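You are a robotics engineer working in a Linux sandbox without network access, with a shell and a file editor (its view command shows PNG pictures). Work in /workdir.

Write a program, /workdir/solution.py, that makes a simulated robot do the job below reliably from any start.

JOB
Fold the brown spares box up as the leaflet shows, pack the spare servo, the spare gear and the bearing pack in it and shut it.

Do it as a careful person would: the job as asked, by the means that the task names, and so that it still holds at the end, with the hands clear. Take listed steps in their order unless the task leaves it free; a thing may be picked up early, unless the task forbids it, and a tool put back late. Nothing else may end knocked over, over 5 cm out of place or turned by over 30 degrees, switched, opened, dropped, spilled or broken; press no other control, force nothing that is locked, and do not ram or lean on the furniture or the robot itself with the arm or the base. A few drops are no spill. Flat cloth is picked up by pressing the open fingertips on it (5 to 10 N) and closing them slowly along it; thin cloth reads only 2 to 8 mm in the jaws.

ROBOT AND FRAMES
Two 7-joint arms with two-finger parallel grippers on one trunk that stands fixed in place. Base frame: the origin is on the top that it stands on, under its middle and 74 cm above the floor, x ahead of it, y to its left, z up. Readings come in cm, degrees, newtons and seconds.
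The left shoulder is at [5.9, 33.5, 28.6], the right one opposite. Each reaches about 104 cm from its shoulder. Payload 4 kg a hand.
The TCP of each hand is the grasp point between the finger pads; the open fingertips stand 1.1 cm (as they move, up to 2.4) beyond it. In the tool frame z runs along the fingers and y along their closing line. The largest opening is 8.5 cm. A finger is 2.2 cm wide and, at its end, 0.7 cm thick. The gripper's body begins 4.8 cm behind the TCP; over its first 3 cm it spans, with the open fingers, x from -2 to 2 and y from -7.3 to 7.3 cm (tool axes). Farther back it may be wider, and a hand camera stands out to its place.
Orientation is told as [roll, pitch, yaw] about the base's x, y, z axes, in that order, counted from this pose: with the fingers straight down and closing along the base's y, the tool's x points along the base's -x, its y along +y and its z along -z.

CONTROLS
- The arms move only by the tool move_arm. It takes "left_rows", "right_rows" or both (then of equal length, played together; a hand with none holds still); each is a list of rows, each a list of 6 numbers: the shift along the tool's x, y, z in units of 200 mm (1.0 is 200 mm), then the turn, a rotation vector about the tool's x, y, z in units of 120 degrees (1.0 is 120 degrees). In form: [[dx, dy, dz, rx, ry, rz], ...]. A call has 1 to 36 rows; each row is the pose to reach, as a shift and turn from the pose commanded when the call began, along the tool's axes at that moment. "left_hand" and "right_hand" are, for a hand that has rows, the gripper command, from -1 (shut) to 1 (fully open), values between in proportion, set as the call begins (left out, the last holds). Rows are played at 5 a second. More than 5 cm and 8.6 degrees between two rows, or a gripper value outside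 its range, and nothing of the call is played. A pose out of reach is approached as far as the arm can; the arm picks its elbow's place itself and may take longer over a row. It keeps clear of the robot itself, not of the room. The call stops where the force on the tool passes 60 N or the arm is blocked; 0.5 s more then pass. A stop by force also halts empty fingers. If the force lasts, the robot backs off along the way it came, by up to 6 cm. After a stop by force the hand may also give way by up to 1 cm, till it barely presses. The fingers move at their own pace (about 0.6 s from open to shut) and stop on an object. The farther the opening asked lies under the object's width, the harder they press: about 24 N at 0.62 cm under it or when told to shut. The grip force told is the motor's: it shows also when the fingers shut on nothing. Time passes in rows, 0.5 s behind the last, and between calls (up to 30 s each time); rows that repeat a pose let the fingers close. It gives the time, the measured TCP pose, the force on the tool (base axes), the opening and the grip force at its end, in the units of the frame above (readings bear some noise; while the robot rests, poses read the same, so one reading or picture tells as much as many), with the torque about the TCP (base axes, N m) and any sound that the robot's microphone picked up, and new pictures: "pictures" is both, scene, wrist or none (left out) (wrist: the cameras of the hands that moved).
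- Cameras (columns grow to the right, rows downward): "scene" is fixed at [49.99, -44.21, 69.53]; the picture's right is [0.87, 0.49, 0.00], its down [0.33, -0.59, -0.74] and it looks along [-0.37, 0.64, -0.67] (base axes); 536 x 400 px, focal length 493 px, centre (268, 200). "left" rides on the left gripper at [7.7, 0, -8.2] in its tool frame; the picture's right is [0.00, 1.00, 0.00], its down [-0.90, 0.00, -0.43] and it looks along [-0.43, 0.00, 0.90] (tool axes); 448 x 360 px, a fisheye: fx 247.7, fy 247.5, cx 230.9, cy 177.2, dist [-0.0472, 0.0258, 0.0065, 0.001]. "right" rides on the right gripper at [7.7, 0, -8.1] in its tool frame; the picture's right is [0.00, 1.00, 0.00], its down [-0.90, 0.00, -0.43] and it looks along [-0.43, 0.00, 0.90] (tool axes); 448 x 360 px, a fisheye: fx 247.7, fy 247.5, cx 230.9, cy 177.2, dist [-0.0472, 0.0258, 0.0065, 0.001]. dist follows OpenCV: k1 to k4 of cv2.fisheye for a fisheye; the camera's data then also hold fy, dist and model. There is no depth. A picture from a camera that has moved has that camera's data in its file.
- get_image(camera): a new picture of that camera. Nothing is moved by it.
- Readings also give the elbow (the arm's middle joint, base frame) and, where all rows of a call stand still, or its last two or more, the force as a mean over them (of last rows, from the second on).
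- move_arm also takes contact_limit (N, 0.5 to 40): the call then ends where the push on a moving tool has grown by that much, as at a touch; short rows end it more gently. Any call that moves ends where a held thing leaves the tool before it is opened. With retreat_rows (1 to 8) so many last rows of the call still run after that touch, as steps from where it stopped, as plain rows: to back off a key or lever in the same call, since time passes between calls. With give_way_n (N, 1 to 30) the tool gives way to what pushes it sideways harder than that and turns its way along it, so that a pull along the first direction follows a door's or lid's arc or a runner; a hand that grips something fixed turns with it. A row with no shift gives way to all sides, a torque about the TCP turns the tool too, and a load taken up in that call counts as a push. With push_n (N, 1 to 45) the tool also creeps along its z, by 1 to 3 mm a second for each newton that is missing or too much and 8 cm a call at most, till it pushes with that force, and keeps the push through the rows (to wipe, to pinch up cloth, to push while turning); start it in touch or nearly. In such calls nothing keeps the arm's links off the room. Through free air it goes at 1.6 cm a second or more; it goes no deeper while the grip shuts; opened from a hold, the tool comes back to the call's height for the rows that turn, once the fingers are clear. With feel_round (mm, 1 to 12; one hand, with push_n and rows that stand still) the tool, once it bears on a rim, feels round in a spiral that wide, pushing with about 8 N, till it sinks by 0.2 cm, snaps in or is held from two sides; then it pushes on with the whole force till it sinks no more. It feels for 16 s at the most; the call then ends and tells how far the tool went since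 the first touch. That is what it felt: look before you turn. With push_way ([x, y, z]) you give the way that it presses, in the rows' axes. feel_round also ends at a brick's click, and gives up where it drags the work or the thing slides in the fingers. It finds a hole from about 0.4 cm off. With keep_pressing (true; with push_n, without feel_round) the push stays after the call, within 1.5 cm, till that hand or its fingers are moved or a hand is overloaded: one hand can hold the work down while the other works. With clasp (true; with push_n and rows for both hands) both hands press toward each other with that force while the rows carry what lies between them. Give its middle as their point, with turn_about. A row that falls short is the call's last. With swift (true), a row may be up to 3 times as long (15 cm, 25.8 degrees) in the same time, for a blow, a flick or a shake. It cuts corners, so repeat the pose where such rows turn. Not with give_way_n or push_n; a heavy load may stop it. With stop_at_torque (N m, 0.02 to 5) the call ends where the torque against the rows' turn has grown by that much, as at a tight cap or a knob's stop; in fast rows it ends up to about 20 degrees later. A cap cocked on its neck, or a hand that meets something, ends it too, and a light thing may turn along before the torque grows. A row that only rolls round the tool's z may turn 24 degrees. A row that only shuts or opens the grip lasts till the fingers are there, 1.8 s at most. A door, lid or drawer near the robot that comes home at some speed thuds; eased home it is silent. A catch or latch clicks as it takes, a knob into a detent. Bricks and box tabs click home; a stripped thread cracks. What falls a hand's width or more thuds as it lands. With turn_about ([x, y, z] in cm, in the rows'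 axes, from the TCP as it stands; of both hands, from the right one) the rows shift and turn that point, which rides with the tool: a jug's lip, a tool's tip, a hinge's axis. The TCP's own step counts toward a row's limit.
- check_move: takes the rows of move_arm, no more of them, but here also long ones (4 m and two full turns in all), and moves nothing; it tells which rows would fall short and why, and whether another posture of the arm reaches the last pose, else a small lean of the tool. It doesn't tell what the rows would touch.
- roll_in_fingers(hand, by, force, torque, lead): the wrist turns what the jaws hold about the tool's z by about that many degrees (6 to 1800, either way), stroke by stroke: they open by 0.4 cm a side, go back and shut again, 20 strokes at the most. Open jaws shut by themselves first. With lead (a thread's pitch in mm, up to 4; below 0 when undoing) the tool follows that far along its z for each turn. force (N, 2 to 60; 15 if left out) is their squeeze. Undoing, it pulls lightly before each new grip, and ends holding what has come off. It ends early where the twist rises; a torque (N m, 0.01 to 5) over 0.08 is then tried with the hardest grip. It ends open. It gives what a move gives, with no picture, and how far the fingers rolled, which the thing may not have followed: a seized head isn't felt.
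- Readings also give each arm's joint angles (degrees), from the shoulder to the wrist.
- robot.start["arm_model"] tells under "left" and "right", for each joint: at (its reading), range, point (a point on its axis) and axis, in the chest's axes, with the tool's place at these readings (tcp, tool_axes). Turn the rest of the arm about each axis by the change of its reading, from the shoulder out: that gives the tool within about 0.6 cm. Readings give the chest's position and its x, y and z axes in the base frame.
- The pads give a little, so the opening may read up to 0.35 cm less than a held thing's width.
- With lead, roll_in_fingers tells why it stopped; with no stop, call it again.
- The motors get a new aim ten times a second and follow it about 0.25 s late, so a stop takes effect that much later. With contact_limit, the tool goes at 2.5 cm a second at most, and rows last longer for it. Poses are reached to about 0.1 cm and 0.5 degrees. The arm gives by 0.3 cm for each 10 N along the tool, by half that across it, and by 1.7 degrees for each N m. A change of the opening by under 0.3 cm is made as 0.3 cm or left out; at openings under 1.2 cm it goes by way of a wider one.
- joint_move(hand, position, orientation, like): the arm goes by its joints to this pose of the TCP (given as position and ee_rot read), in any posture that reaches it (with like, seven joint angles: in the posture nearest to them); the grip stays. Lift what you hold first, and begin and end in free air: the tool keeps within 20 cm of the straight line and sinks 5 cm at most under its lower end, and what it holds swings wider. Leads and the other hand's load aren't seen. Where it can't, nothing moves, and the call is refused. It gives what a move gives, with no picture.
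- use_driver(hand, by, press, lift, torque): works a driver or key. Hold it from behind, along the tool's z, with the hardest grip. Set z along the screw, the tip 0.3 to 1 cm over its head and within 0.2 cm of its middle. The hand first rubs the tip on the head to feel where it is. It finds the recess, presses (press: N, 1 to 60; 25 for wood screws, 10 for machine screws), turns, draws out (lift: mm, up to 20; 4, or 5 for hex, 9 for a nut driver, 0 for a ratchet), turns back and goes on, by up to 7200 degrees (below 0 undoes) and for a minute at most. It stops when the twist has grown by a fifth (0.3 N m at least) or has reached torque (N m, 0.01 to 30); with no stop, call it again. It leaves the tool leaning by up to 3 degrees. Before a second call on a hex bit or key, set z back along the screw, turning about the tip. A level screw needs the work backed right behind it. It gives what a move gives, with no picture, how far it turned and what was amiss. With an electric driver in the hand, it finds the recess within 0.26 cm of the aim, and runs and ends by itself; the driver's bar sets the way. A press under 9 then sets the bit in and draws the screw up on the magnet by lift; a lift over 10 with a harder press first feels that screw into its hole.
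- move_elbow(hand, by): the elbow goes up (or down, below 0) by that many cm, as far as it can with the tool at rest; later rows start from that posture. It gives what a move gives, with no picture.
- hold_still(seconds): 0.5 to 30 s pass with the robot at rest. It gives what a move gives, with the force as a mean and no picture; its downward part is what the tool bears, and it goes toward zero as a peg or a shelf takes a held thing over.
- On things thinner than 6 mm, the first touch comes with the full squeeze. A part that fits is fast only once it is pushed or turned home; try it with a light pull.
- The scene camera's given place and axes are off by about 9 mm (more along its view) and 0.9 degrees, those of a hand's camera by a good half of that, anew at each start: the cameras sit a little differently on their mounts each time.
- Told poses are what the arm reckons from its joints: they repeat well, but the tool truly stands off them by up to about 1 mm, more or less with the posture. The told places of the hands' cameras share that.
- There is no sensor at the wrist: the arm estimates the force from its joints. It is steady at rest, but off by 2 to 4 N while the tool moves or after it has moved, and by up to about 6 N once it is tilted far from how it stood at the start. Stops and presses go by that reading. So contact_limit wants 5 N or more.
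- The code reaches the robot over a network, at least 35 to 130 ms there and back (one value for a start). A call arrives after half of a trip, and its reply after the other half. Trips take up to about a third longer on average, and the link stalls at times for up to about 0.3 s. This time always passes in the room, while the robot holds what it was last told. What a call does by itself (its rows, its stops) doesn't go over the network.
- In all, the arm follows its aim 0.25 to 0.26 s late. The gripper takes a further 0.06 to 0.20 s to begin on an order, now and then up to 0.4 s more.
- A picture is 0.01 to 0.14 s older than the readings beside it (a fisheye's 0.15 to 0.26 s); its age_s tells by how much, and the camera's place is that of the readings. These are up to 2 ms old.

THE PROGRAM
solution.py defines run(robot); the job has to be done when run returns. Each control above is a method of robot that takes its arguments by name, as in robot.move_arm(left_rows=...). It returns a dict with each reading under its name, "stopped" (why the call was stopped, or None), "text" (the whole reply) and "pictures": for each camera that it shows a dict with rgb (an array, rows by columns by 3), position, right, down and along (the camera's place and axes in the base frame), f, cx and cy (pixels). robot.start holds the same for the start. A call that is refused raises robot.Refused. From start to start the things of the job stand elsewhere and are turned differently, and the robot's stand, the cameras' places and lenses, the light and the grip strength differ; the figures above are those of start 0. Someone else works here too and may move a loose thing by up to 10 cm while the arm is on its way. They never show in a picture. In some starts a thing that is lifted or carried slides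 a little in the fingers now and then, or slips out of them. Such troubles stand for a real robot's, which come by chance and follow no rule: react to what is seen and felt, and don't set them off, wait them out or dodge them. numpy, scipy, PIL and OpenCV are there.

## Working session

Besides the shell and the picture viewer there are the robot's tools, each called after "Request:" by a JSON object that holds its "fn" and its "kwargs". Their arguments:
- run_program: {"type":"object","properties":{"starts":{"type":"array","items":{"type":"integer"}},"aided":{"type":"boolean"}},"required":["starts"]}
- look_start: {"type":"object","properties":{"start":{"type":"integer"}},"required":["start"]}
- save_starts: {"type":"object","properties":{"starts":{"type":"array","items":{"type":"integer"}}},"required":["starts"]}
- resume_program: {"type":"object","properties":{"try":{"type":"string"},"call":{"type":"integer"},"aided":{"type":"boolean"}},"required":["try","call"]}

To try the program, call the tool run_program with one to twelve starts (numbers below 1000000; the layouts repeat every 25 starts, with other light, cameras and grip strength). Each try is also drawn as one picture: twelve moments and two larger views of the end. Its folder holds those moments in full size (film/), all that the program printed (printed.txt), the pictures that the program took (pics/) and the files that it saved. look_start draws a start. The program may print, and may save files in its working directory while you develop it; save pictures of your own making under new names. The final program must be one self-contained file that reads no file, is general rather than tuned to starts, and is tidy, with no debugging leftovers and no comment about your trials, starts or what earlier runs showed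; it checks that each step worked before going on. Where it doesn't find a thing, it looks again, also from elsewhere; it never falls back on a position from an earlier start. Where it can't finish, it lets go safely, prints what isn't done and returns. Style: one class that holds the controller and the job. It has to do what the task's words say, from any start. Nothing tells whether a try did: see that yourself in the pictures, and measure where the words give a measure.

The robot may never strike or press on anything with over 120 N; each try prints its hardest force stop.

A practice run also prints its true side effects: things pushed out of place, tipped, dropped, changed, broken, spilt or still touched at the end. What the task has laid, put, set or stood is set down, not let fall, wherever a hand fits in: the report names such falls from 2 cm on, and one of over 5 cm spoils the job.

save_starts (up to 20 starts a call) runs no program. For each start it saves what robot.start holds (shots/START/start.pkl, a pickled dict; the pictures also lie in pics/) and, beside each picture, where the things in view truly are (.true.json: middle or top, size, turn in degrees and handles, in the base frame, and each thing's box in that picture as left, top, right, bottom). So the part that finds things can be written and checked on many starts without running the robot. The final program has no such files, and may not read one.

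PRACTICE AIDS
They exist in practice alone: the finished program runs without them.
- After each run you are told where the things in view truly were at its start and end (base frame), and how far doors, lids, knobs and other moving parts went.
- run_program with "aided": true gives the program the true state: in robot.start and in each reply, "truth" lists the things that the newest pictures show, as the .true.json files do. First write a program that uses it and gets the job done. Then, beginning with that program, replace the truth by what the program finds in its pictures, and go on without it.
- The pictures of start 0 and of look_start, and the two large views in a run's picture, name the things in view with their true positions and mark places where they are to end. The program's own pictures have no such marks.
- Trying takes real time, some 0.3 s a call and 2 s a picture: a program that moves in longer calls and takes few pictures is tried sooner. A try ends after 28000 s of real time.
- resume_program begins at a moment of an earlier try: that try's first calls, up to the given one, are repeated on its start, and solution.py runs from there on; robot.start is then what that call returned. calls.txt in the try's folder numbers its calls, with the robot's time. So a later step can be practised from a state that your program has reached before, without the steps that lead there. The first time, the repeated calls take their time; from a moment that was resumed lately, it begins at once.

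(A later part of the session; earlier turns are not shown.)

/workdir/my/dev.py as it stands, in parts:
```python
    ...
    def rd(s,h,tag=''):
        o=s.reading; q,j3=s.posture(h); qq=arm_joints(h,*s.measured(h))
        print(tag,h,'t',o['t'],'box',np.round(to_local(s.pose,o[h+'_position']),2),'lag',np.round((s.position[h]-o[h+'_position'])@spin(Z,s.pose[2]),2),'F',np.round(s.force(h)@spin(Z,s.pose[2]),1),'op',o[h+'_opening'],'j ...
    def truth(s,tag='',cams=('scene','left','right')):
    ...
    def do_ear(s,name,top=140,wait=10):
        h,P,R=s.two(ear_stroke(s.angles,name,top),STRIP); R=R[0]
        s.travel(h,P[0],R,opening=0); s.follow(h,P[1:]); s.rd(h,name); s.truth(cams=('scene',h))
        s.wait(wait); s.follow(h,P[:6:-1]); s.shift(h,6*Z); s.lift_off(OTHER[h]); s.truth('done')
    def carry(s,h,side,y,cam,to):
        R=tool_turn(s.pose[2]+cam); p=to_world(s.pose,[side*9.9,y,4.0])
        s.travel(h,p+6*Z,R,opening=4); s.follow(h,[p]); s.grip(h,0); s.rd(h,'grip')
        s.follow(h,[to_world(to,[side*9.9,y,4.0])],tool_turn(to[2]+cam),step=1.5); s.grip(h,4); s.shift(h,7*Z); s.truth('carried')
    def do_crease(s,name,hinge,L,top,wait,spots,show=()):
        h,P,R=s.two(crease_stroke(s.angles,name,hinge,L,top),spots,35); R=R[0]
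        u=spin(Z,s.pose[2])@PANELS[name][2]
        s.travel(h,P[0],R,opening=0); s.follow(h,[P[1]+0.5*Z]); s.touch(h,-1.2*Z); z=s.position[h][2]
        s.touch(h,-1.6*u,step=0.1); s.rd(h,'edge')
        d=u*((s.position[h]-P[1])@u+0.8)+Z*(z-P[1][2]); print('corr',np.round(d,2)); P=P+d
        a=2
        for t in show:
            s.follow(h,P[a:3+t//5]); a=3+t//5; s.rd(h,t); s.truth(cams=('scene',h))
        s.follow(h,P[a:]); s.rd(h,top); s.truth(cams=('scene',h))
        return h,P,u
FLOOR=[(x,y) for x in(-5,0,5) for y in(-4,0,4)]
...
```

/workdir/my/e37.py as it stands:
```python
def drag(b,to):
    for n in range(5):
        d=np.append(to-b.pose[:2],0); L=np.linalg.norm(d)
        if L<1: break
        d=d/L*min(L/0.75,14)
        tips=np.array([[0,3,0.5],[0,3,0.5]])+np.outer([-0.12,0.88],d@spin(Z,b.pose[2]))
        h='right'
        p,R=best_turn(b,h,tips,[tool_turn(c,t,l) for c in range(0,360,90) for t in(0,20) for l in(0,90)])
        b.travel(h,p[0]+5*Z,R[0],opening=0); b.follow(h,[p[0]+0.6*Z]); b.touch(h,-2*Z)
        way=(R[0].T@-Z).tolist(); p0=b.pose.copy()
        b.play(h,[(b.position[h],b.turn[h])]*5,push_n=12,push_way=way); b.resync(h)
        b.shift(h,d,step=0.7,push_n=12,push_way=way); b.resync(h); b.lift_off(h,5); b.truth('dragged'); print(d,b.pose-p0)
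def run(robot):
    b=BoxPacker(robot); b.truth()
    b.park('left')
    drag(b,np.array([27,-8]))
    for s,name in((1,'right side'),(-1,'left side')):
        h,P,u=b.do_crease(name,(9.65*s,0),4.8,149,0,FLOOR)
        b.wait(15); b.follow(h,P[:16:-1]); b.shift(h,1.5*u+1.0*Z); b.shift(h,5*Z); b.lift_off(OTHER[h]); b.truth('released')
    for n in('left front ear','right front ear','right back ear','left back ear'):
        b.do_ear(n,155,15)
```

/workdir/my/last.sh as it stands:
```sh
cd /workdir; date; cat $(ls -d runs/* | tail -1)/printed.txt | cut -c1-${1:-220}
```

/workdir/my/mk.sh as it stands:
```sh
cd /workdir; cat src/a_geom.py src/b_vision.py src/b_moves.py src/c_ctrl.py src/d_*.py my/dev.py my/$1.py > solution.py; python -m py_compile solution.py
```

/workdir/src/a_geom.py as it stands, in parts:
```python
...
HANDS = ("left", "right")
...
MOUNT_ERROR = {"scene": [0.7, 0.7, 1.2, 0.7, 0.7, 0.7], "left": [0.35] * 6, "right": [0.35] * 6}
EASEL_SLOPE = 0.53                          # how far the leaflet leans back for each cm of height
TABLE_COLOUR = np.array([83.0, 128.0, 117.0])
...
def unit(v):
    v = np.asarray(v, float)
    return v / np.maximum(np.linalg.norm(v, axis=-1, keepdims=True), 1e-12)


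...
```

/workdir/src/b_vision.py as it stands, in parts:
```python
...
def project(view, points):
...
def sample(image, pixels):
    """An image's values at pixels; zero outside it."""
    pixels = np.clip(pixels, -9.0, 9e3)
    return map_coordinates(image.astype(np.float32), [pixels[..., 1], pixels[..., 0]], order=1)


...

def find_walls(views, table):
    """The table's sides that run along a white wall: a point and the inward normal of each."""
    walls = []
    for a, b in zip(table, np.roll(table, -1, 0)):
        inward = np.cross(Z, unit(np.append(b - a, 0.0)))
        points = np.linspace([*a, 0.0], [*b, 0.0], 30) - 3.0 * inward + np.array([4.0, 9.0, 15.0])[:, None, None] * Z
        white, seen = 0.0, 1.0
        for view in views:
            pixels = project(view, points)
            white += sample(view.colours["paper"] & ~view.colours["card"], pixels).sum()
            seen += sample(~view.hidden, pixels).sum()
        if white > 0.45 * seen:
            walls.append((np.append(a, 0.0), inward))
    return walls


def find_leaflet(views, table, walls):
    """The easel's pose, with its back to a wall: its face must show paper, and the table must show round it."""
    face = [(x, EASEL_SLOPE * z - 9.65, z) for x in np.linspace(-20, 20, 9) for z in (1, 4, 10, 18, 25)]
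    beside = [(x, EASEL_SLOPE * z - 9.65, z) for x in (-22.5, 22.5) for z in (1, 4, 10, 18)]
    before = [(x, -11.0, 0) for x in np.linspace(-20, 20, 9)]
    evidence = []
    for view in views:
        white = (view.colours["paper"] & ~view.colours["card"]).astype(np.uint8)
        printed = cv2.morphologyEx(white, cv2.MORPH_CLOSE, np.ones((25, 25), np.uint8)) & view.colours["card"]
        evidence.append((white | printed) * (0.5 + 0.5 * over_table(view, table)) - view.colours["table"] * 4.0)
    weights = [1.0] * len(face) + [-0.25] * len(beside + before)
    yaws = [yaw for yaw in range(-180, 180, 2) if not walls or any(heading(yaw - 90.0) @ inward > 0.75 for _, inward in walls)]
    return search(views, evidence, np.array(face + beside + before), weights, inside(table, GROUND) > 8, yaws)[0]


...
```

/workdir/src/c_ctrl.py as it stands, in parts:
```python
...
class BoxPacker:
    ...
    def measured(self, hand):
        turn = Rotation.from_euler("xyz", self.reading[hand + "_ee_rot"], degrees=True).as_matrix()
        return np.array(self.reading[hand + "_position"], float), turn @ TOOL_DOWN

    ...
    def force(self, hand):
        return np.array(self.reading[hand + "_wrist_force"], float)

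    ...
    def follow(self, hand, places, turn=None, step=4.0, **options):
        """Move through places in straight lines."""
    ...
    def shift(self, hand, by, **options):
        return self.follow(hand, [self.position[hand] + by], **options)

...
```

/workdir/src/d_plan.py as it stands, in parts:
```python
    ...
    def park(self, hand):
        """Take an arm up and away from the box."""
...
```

```bash
cd /workdir; python - <<'EOF'
s=open('src/b_vision.py').read()
a=s.index('def find_walls'); b=s.index('def find_leaflet')
s=s[:a]+'''def find_walls(views, table):
    """The table's sides that run along a white wall: a point and the inward normal of each."""
    walls = []
    for a, b in zip(table, np.roll(table, -1, 0)):
        inward = np.cross(Z, unit(np.append(b - a, 0.0)))
        points = np.linspace([*a, 0.0], [*b, 0.0], 30) - 4.0 * inward + np.array([1.0, 4.0, 7.0])[:, None, None] * Z
        white, seen = 0.0, 1.0
        for view in (view for view in views if view.camera in HANDS):
            pixels = project(view, points)
            white += sample(view.colours["paper"] & ~view.colours["card"], pixels).sum()
            seen += sample(~view.hidden, pixels).sum()
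        if white > 0.45 * seen:
            walls.append((np.append(a, 0.0), inward))
    return walls


'''+s[b:]
open('src/b_vision.py','w').write(s)
s=open('src/a_geom.py').read()
s=s.replace("EASEL_SLOPE = 0.53 ","EASEL_SLOPE = 0.57 ")
open('src/a_geom.py','w').write(s)
s=open('my/dev.py').read()
s=s.replace('''        s.follow(h,P[a:]); s.rd(h,top); s.truth(cams=('scene',h))
''','''        s.follow(h,P[a:]); s.top_up(h); s.rd(h,top); s.truth(cams=('scene',h))
''').replace("s.follow(h,P[1:]); s.rd(h,name)","s.follow(h,P[1:]); s.top_up(h); s.rd(h,name)").replace('''    def carry(s''','''    def top_up(s,h):
        goal=s.position[h].copy()
        for _ in range(2):
            lag=goal-s.measured(h)[0]
            if np.linalg.norm(lag)>0.12 and np.linalg.norm(s.force(h))<20: s.shift(h,lag*min(1,0.7/np.linalg.norm(lag)))
    def carry(s''')
open('my/dev.py','w').write(s)
s=open('my/e37.py').read()
s=s.replace("    for n in('left front ear'","    b.park('left'); b.carry('right',1,0,90,np.array([28,-6,5.]))\n    for n in('left front ear'").replace("[0,3,0.5],[0,3,0.5]","[0,6,0.5],[0,6,0.5]")
open('my/e37.py','w').write(s)
EOF
sh my/mk.sh e37; python my/t5.py | cut -c1-60
```

```text
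0 [126.  71.] [0] L [-20.  26.  96.] [nan nan nan] B [-0.03 
1 [124.  71.] [179] L [ 47. -18. -84.] [ 0.4 -0.2  1. ] B [0
10 [ 72. 127.] [180] L [  41.  -24. -106.] [ 2.  -0.7  1. ] 
11 [126.  72.] [180] L [  44.    1. -102.] [ 0.5 -0.6  1. ] 
2 [128.  72.] [180] L [  44.   16. -102.] [0.3 0.8 1. ] B [-
3 [126.  73.] [0] L [-19.  30.  92.] [nan nan nan] B [0.08 0
4 [125.  76.] [0] L [-19. -32. 100.] [nan nan nan] B [0.02 0
5 [124.  70.] [180] L [ 51. -18. -92.] [1.  0.7 1. ] B [ 0.0
6 [126.  73.] [180] L [ 44. -12. -74.] [ 0.3 -0.5  1. ] B [ 
7 [ 68. 126.] [0] L [-21.  17.  78.] [nan nan nan] B [ 0.1  
8 [125.  70.] [0] L [-12.  30.  82.] [nan nan nan] B [-0.1  
9 [ 72. 125.] [0] L [-16. -18.  92.] [nan nan nan] B [0.07 0
14 [125.  71.] [135] L [  32.    2. -156.] [ 0.5 -0.3 -1. ] 
16 [124.  72.] [135] L [  32.   -4. -150.] [ 0.4 -0.6  0. ] 
22 [124.  73.] [0] L [-12. -31.  92.] [nan nan nan] B [-0.06
23 [123.  71.] [180] L [ 42.   5. -88.] [ 0.1 -0.5  0. ] B [
```

Request:
{"fn": "run_program", "kwargs": {"starts": [22], "aided": true}}

```text
start 22: the program crashed; ended at 179 s after 90 calls; force stops 0; side effects: none; picture: runs/055_start22/film.png
truly, at the start (base frame, cm): brown spares box middle [25.5, -21.3, 0.2], turned 12.0 degrees; spare servo middle [25.2, -60.3, 1.0], turned 97.0 degrees; brown spares box inside top [25.4, -21.1, 0.3], turned 12.0 degrees; spare gear middle [26.5, -52.2, 1.0], turned 30.0 degrees; bearing pack middle [26.1, 18.0, 1.1], turned -119.0 degrees; brown spares box inner wall middle [28.7, -36.5, 0.2], turned to 0.0 degrees (shut 90.0, open 0.0); brown spares box right front ear middle [39.4, -28.8, 0.2], turned to -0.0 degrees (shut 90.0, open 0.0); brown spares box wall top middle [28.1, -33.8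, 0.2], turned to -0.0 degrees (shut 90.0, open 0.0); brown spares box front wall middle [27.5, -31.1, 0.2], turned to -0.0 degrees (shut 90.0, open 0.0); brown spares box right back ear middle [35.2, -9.0, 0.2], turned to 0.0 degrees (shut 90.0, open 0.0); brown spares box right lid wing middle [32.1, 0.5, 0.2], turned to 0.0 degrees (shut 90.0, open 0.0); brown spares box right side middle [37.3, -18.8, 0.2], turned to 0.0 degrees (shut 90.0, open 0.0); brown spares box left front ear middle [15.8, -33.8, 0.2], turned to -0.0 degrees (shut 90.0, open 0.0); brown spares box back wall middle [23.4, -11.4, 0.2], turned to -0.0 degrees (shut 90.0, open 0.0); brown spares box lid middle [21.4, -2.1, 0.2], turned to 0.0 degrees (shut 90.0, open 0.0)
truly, at the end (base frame, cm): brown spares box middle [28.2, -6.0, 0.2], turned 5.0 degrees; spare servo middle [25.2, -60.3, 1.0], turned 97.0 degrees; brown spares box inside top [28.2, -5.8, 0.3], turned 5.0 degrees; spare gear middle [26.5, -52.2, 1.0], turned 30.0 degrees; bearing pack middle [25.5, 27.4, 1.1], turned -85.0 degrees; brown spares box right side middle [37.9, -5.1, 2.6], turned to 90.0 degrees (shut 90.0, open 0.0); brown spares box right back ear middle [38.4, 4.6, 2.5], turned to -32.9 degrees (shut 90.0, open 0.0); brown spares box right front ear middle [40.3, -14.7, 2.6], turned to -32.8 degrees (shut 90.0, open 0.0); brown spares box back wall middle [27.3, 4.0, 0.2], turned to -0.0 degrees (shut 90.0, open 0.0); brown spares box front wall middle [29.2, -16.0, 0.2], turned to 0.1 degrees (shut 90.0, open 0.0); brown spares box wall top middle [29.4, -18.8, 0.2], turned to -0.0 degrees (shut 90.0, open 0.0); brown spares box inner wall middle [29.7, -21.4, 0.2], turned to -0.0 degrees (shut 90.0, open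 0.0); brown spares box right lid wing middle [37.4, 14.8, 0.2], turned to 0.0 degrees (shut 90.0, open 0.0); brown spares box left side middle [16.2, -7.1, 0.2], turned to 0.1 degrees (shut 90.0, open 0.0); brown spares box lid middle [26.5, 13.5, 0.2], turned to 0.0 degrees (shut 90.0, open 0.0); brown spares box left back ear middle [15.3, 2.9, 0.2], turned to 0.3 degrees (shut 90.0, open 0.0)
truly, parts that move: brown spares box inner wall turns from 90 (shut) to 0 (open) degrees: 0 at the start, 0 to 0 on the way, -0 at the end; brown spares box right front ear turns from 90 (shut) to 0 (open) degrees: -0 at the start, -60 to -0 on the way, -32.8 at the end; brown spares box wall top turns from 90 (shut) to 0 (open) degrees: -0 at the start, -0 to -0 on the way, -0 at the end; brown spares box front wall turns from 90 (shut) to 0 (open) degrees: -0 at the start, -0 to 0.1 on the way, 0.1 at the end; brown spares box right back ear turns from 90 (shut) to 0 (open) degrees: 0 at the start, -59.9 to 0.3 on the way, -32.9 at the end; brown spares box right lid wing turns from 90 (shut) to 0 (open) degrees: 0 at the start, 0 to 0.1 on the way, 0 at the end; brown spares box right side turns from 90 (shut) to 0 (open) degrees: 0 at the start, 0 to 155 on the way, 90 at the end; brown spares box left front ear turns from 90 (shut) to 0 (open) degrees: -0 at the start, -0 to -0 on the way, -0 at the end
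 TRUE [ 25.5 -21.3  12. ] 0 {}
best right [ 8.9 16.8  4.4  2. ]
dragged TRUE [ 26.5 -10.8  12. ] 0 {}
[ 1.56900024 13.91180212  0.        ] [ 1.  10.5  0. ]
best right [ 8.9 31.7  4.4  7. ]
dragged TRUE [27.  -8.3 12. ] 0 {}
[0.66666667 3.73333333 0.        ] [0.5 2.5 0. ]
plan 1.4 right [ 1. -0.  0.] [ 0.  0. -1.] [7.6 0.  4.6] hold [-5.8  4.   2.9] [-0.47 -0.87 -0.17] [ 0.34 -0.   -0.94]
hold left t 65.1 box [-5.8   4.    2.66] lag [0. 0. 0.] F [-1.8  9.  34.7] op 0.0 j3 -6.2 dq 6
edge right t 76.2 box [15.54 -0.06  2.45] lag [0. 0. 0.] F [ 1.2 -1.  -0.3] op 0.0 j3 -5.9 dq 7
corr [-0.01 -0.   -0.02]
149 right t 84.5 box [7.6  0.05 4.65] lag [-0.64 -0.18 -0.72] F [ 8.6  0.4 13.1] op 0.0 j3 -5.9 dq 7
 TRUE [27.  -8.4 12. ] 0 {'right back ear': -28.5, 'right front ear': -28.5, 'right side': 147.4}
released TRUE [27.  -8.4 12. ] 0 {'right back ear': -32.9, 'right front ear': -32.9, 'right side': 92.5}
plan 4.1 left [-1.  0.  0.] [ 0.  0. -1.] [-7.6  0.   4.6] hold [ 5.6 -4.6  2.9] [ 0.97  0.03 -0.24] [-0.24  0.24 -0.94]
hold right t 116.3 box [ 5.57 -4.58  2.71] lag [0. 0. 0.] F [-5.1 -2.8 34. ] op 0.0 j3 -15.2 dq 16
edge left t 125.7 box [-15.49   0.04   2.45] lag [0. 0. 0.] F [-2.6  0.7  0.7] op 0.0 j3 -34.5 dq 41
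corr [0.06 0.01 0.01]
149 left t 132.5 box [-7.51  0.01  4.52] lag [ 0.   -0.01  0.11] F [-0.7  0.6  1.3] op 0.0 j3 -37.2 dq 39
 TRUE [27.2 -8.3 11. ] 0 {}
released TRUE [27.2 -8.3 11. ] 0 {}
grip right t 174.7 box [9.83 0.01 3.97] lag [ 0.07 -0.01  0.03] F [ 1.1 -1.6 -0.1] op 0.29 j3 -22.6 dq 27
carried TRUE [28.2 -6.   5. ] 0 {'right side': 90.0}
Traceback (most recent call last):
  File "solution.py", line 1056, in run
    b.do_ear(n,155,15)
    ~~~~~~~~^^^^^^^^^^
  File "solution.py", line 990, in do_ear
    h,P,R=s.two(ear_stroke(s.angles,name,top),STRIP); R=R[0]
          ~~~~~^^^^^^^^^^^^^^^^^^^^^^^^^^^^^^^^^^^^^
  File "solution.py", line 983, in two
    if h is None: raise Unfinished('no plan')
                  ^^^^^^^^^^^^^^^^^^^^^^^^^^^
<run_path>.Unfinished: no plan
```

```bash
cd /workdir; sh my/last.sh | grep -v -e plan -e hold | head -24; tail -1 $(ls -d runs/* | tail -1)/calls.txt
```

```text
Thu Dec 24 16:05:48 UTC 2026
 TRUE [ 25.5 -21.3  12. ] 0 {}
best right [ 8.9 16.8  4.4  2. ]
dragged TRUE [ 26.5 -10.8  12. ] 0 {}
[ 1.56900024 13.91180212  0.        ] [ 1.  10.5  0. ]
best right [ 8.9 31.7  4.4  7. ]
dragged TRUE [27.  -8.3 12. ] 0 {}
[0.66666667 3.73333333 0.        ] [0.5 2.5 0. ]
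edge right t 76.2 box [15.54 -0.06  2.45] lag [0. 0. 0.] F [ 1.2 -1.  -0.3] op 0.0 j3 -5.9 dq 7
corr [-0.01 -0.   -0.02]
149 right t 84.5 box [7.6  0.05 4.65] lag [-0.64 -0.18 -0.72] F [ 8.6  0.4 13.1] op 0.0 j3 -5.9 dq 7
 TRUE [27.  -8.4 12. ] 0 {'right back ear': -28.5, 'right front ear': -28.5, 'right side': 147.4}
released TRUE [27.  -8.4 12. ] 0 {'right back ear': -32.9, 'right front ear': -32.9, 'right side': 92.5}
edge left t 125.7 box [-15.49   0.04   2.45] lag [0. 0. 0.] F [-2.6  0.7  0.7] op 0.0 j3 -34.5 dq 41
corr [0.06 0.01 0.01]
149 left t 132.5 box [-7.51  0.01  4.52] lag [ 0.   -0.01  0.11] F [-0.7  0.6  1.3] op 0.0 j3 -37.2 dq 39
 TRUE [27.2 -8.3 11. ] 0 {}
released TRUE [27.2 -8.3 11. ] 0 {}
grip right t 174.7 box [9.83 0.01 3.97] lag [ 0.07 -0.01  0.03] F [ 1.1 -1.6 -0.1] op 0.29 j3 -22.6 dq 27
carried TRUE [28.2 -6.   5. ] 0 {'right side': 90.0}
Traceback (most recent call last):
90 178.6 s get_image
```

```bash
cd /workdir && ls && wc -l src/* my/dev.py && cat src/a_geom.py
```

```text
__pycache__
my
pics
runs
shots
solution.py
src
start0
  243 src/a_geom.py
  128 src/b_moves.py
  327 src/b_vision.py
  192 src/c_ctrl.py
   65 src/d_plan.py
   79 my/dev.py
 1034 total
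"""Fold the spares box, pack the servo, the gear and the bearing pack in it, and shut it.

Lengths are in cm, angles in degrees, forces in newtons.  The box frame has its origin under the
middle of the box's floor, x toward the right side wall, y toward the lid and z up.
"""
from types import SimpleNamespace

import cv2
import numpy as np
from scipy.ndimage import map_coordinates
from scipy.optimize import least_squares
from scipy.spatial.distance import cdist
from scipy.spatial.transform import Rotation

HANDS = ("left", "right")
OTHER = {"left": "right", "right": "left"}
X, Y, Z = np.eye(3)

# ------------------------------------------------------------------------------------ the robot
TOOL_DOWN = np.diag([-1.0, 1.0, -1.0])
SHOULDER = {"left": np.array([6.0, 33.0, 28.58]), "right": np.array([6.0, -33.0, 28.58])}
UPPER_ARM, FOREARM, WRIST = 42.08, 31.43, 30.95
# The arm is planned with its elbow upright, which leaves six joints.
JOINT_LOW = np.array([-150.0, -40.0, 8.0, -130.0, 10.0, -165.0])
JOINT_HIGH = np.array([150.0, 120.0, 143.0, 130.0, 114.0, 165.0])
JOINT_SIGN = {"left": np.array([-1, 1, 1, 1, 1, 1]), "right": np.array([1, 1, 1, -1, 1, -1])}
TIP = 2.38                                  # shut fingertips, beyond the TCP
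LENS = np.array([7.7, 0.0, -8.15])          # the hand camera in the tool frame
LENS_AXES = np.array([[0.0, 1.0, 0.0], [-0.902, 0.0, -0.431], [-0.431, 0.0, 0.902]])
# The fixed parts of the robot, as capsules: one end, the other end, radius.
POSTS = [((6, 33, 0), (6, 33, 29), 5.2), ((6, -33, 0), (6, -33, 29), 5.2), ((0, 0, 0), (0, 0, 3), 5.3),
         ((-7, 0, 9.5), (5.5, 0, 9.5), 3.0), ((0, 0, 10), (-13, 0, 80), 2.0)]
FINGER_BALLS = 4                            # how many of an arm's balls are its fingers
SPINE = [12, 15, 22, 25, 28, 30]            # a few of them, from the palm to the elbow

# How far a camera may sit off its told place and axes.
MOUNT_ERROR = {"scene": [0.7, 0.7, 1.2, 0.7, 0.7, 0.7], "left": [0.35] * 6, "right": [0.35] * 6}
EASEL_SLOPE = 0.57                          # how far the leaflet leans back for each cm of height
TABLE_COLOUR = np.array([83.0, 128.0, 117.0])
# The level of the table top, in cells of 1 cm.
GROUND = np.stack(np.meshgrid(np.arange(-70.0, 110.0), np.arange(-110.0, 110.0), [0.0], indexing="ij"), -1)[:, :, 0]

# ------------------------------------------------------------------------------------ the items
# patch: length, width and heights of the coloured part; width: across the jaws.
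ITEMS = {"spare servo": SimpleNamespace(patch=(3.6, 2.2, [2.0]), width=3.7),
         "spare gear": SimpleNamespace(patch=(5.0, 5.0, [0.0, 1.2]), width=5.0),
         "bearing pack": SimpleNamespace(patch=(5.6, 4.0, [0.0, 2.1]), width=4.0)}

# -------------------------------------------------------------------------------------- the box
CARD = 0.3
BRACE = np.array([0.0, 0.31, -0.951])       # the way to press on the front wall's top


def _mirrored(outline):
    return outline + [(-x, y) for x, y in outline[::-1]]


def _panels():
    """The flat blank: name -> (parent, a point of the crease, outward direction, outline)."""
    panels = {
        "floor": (None, None, None, _mirrored([(9.65, -7.65), (9.65, 7.65)])),
        "front wall": ("floor", (0, -7.65), -Y, _mirrored([(9.8, -12.46), (9.8, -7.65)])),
        "wall top": ("front wall", (0, -12.46), -Y, _mirrored([(9.8, -13.09), (9.8, -12.46)])),
        "inner wall": ("wall top", (0, -13.09), -Y, _mirrored([(9.1, -17.7), (9.45, -13.09)])),
        "back wall": ("floor", (0, 7.65), Y, _mirrored([(9.8, 7.65), (9.8, 12.47)])),
        "lid": ("back wall", (0, 12.47), Y, _mirrored([(9.35, 12.47), (9.35, 26.79)])),
        "lid flap": ("lid", (0, 26.79), Y, _mirrored([(8.8, 26.79), (7.65, 30.7)])),
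    }
    for side, s in (("right", 1), ("left", -1)):
        for name, parent, crease, outward, outline in (
                ("side", "floor", (9.65, 0), s * X, [(9.65, -7.33), (14.45, -7.33), (14.45, 7.33), (9.65, 7.33)]),
                ("front ear", side + " side", (12, -7.33), -Y,
                 [(10, -13.3), (13.3, -13.3), (14.3, -11.4), (14.3, -7.33), (10, -7.33)]),
                ("back ear", side + " side", (12, 7.33), Y,
                 [(10, 7.33), (14.3, 7.33), (14.3, 10.8), (13.4, 12.85), (10, 12.85)]),
                ("lid wing", "lid", (9.2, 20), s * X,
                 [(9.2, 13.0), (10.8, 13.4), (12.1, 14.4), (12.95, 15.7), (13.25, 17.3), (13.25, 24.5), (9.2, 26.0)])):
            panels[f"{side} {name}"] = (parent, (s * crease[0], crease[1]), outward,
                                        [(s * x, y) for x, y in outline[::s]])
    return panels


PANELS = _panels()


# ------------------------------------------------------------------------------------- geometry
def unit(v):
    v = np.asarray(v, float)
    return v / np.maximum(np.linalg.norm(v, axis=-1, keepdims=True), 1e-12)


def wrap(angle):
    return (angle + 180.0) % 360.0 - 180.0


def heading(azimuth):
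    a = np.radians(azimuth)
    return np.stack([np.cos(a), np.sin(a), np.zeros_like(a)], -1)


def azimuth_of(v):
    return np.degrees(np.arctan2(v[..., 1], v[..., 0]))


def spin(axis, angle):
    """Rotation matrices about unit axes; both arguments broadcast."""
    vector = np.asarray(axis, float) * np.radians(np.asarray(angle, float))[..., None]
    return Rotation.from_rotvec(vector.reshape(-1, 3)).as_matrix().reshape(vector.shape[:-1] + (3, 3))


def tool_turn(camera, tilt=0.0, lean=0.0):
    """Fingers down, the camera toward one azimuth, the wrist leaning by tilt toward another."""
    return spin(heading(np.asarray(lean) + 90.0), tilt) @ spin(Z, np.asarray(camera) + 180.0) @ TOOL_DOWN


def to_world(pose, points):
    """Box-frame points in the base frame; pose is (x, y, yaw)."""
    return np.asarray(points, float) @ spin(Z, pose[2]).T + [pose[0], pose[1], 0.0]


def to_local(pose, points):
    return (np.asarray(points, float) - [pose[0], pose[1], 0.0]) @ spin(Z, pose[2])


def fold(angles):
    """Each panel's (rotation, shift) from the flat blank into the box frame."""
    placed = {}
    for name, (parent, crease, outward, _) in PANELS.items():
        if parent is None:
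            placed[name] = (np.eye(3), np.zeros(3))
            continue
        rot, shift = placed[parent]
        a = np.radians(angles.get(name, 0.0))
        turn = (np.eye(3) + np.sin(a) * (np.outer(Z, outward) - np.outer(outward, Z))
                + (np.cos(a) - 1) * (np.outer(Z, Z) + np.outer(outward, outward)))
        pivot = np.array([*crease, CARD / 2])
        placed[name] = (rot @ turn, rot @ (pivot - turn @ pivot) + shift)
    return placed


def on_panel(angles, name, x, y, z=CARD / 2):
    """Where a point of the flat blank lies in the box frame."""
    rot, shift = fold(angles)[name]
    return rot @ [x, y, z] + shift


def card_distance(points, angles):
    """Distance from box-frame points to the nearest panel that stands off the table."""
    best = np.full(points.shape[:-1], 99.0)
    for name, (rot, shift) in fold(angles).items():
        outline = np.array(PANELS[name][3])
        if (outline @ rot[2, :2] + shift[2]).max() > 1.0:
            low, high = np.append(outline.min(0), 0.0), np.append(outline.max(0), CARD)
            flat = (points - shift) @ rot
            best = np.minimum(best, np.linalg.norm(flat - np.clip(flat, low, high), axis=-1))
    return best


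def segment_distance(points, a, b):
    a, b = np.asarray(a, float), np.asarray(b, float)
    t = np.clip((points - a) @ (b - a) / ((b - a) @ (b - a)), 0.0, 1.0)
    return np.linalg.norm(points - a - t[..., None] * (b - a), axis=-1)


def arm_joints(hand, position, turn):
    """Inverse kinematics; broadcasts over poses."""
    d = position - WRIST * turn[..., 2] - SHOULDER[hand]
    span = np.linalg.norm(d, axis=-1)
    lift = np.arccos(np.clip((UPPER_ARM ** 2 + span ** 2 - FOREARM ** 2) / (2 * UPPER_ARM * span), -1, 1))
    bend = np.arccos(np.clip((span ** 2 - UPPER_ARM ** 2 - FOREARM ** 2) / (2 * UPPER_ARM * FOREARM), -1, 1))
    swing = np.arctan2(d[..., 1], d[..., 0])
    pitch = np.arccos(d[..., 2] / span) - lift
    forearm = spin(Z, np.degrees(swing)) @ spin(Y, np.degrees(pitch + bend))
    m = np.swapaxes(forearm, -1, -2) @ turn
    return np.degrees(np.stack([swing, pitch, bend, np.arctan2(m[..., 1, 2], m[..., 0, 2]),
                                np.arccos(np.clip(m[..., 2, 2], -1, 1)),
                                np.arctan2(-m[..., 2, 1], m[..., 2, 0])], -1))


def elbow_place(hand, joints):
    pitch = np.radians(joints[..., 1:2])
    return SHOULDER[hand] + UPPER_ARM * (heading(joints[..., 0]) * np.sin(pitch) + Z * np.cos(pitch))


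def arm_pose(hand, joints):
    """Forward kinematics; broadcasts over joint sets."""
    forearm = spin(Z, joints[..., 0]) @ spin(Y, joints[..., 1] + joints[..., 2])
    turn = forearm @ spin(Z, joints[..., 3]) @ spin(Y, joints[..., 4]) @ spin(Z, joints[..., 5] + 180.0)
    return elbow_place(hand, joints) + FOREARM * forearm[..., 2] + WRIST * turn[..., 2], turn


def joint_room(joints):
    return np.minimum(joints - JOINT_LOW, JOINT_HIGH - joints).min(-1)


def tip_length(opening):
    return float(np.interp(opening, [0, 2.1, 4.2, 6.4, 8.5], [TIP, 2.40, 2.21, 1.79, 1.07]))


def hand_balls(position, turn, opening=0.0):
    """The hand as balls, fingers first: centres and radii."""
    half, tip, part = opening / 2, tip_length(opening), opening / 8.5
    pairs = [(half + 0.3, tip - 1.1, 1.1), (half + 0.3, tip - 2.9, 1.15), (half + 1.4, tip - 4.9, 1.5),
             (3.2 + 3.2 * part, -4.0 - 1.6 * part, 1.5), (5.0 + 1.4 * part, -5.9 - 2.2 * part, 1.6),
             (1.0 + 1.6 * part, -5.2, 1.9), (2.0, -7.6, 2.7)]
    balls = [(0, s * y, z, r) for y, z, r in pairs for s in (1, -1)]
    balls += [(-4, 0, -10, 2.6), (8.3, 0, -9.8, 2.2), (5.3, 0, -11.5, 1.3),
              (6.3, 2.8, -15.2, 2.3), (6.3, -2.8, -15.2, 2.3), (6.3, 0, -15.2, 2.3),
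              (0, 0, -12, 4.1), (0, 0, -15.5, 4.1), (0, 0, -19, 4.1), (0, 0, -23, 4.3), (0, 0, -27, 4.7),
              (0, 0, -WRIST, 5.5)]
    balls = np.array(balls, float)
    return position[..., None, :] + balls[:, :3] @ np.swapaxes(turn, -1, -2), balls[:, 3]


def arm_balls(hand, position, turn, opening=0.0, elbow=None):
    """The hand, the forearm and the upper arm as balls."""
    centres, radii = hand_balls(position, turn, opening)
    if elbow is None:
        elbow = elbow_place(hand, arm_joints(hand, position, turn))
    wrist, elbow = centres[..., -1:, :], elbow[..., None, :]
    fore = wrist + np.linspace(0.2, 1, 5)[:, None] * (elbow - wrist)
    upper = elbow + np.linspace(0.16, 0.64, 4)[:, None] * (SHOULDER[hand] - elbow)
    return np.concatenate([centres, fore, upper], -2), np.concatenate([radii, [4.8] * 4, [6.0], [5.2] * 4])


def post_balls():
    balls = [(np.array(a) + t * (np.array(b) - a), radius) for a, b, radius in POSTS
             for t in np.linspace(0, 1, int(np.linalg.norm(np.array(b) - a) / radius) + 2)]
    return np.array([centre for centre, _ in balls]), np.array([radius for _, radius in balls])


def ball_gap(a, b):
    """The least gap between two sets of balls; leading axes broadcast."""
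    d = np.linalg.norm(a[0][..., :, None, :] - b[0][..., None, :, :], axis=-1)
    return (d - a[1][:, None] - b[1]).min((-1, -2))


def leaflet_distance(pose, points):
    """Distance to the leaflet, an easel that faces along its -y."""
    x, y, z = np.moveaxis(to_local(pose, points), -1, 0)
    before = (EASEL_SLOPE * z - y - 9.65) / np.hypot(1.0, EASEL_SLOPE)
    outside = np.stack([np.abs(x) - 21.0, np.maximum(np.maximum(y - 9.65, z - 26.5), before)], -1)
    return np.linalg.norm(np.maximum(outside, 0.0), axis=-1) + np.minimum(outside.max(-1), 0.0)
```

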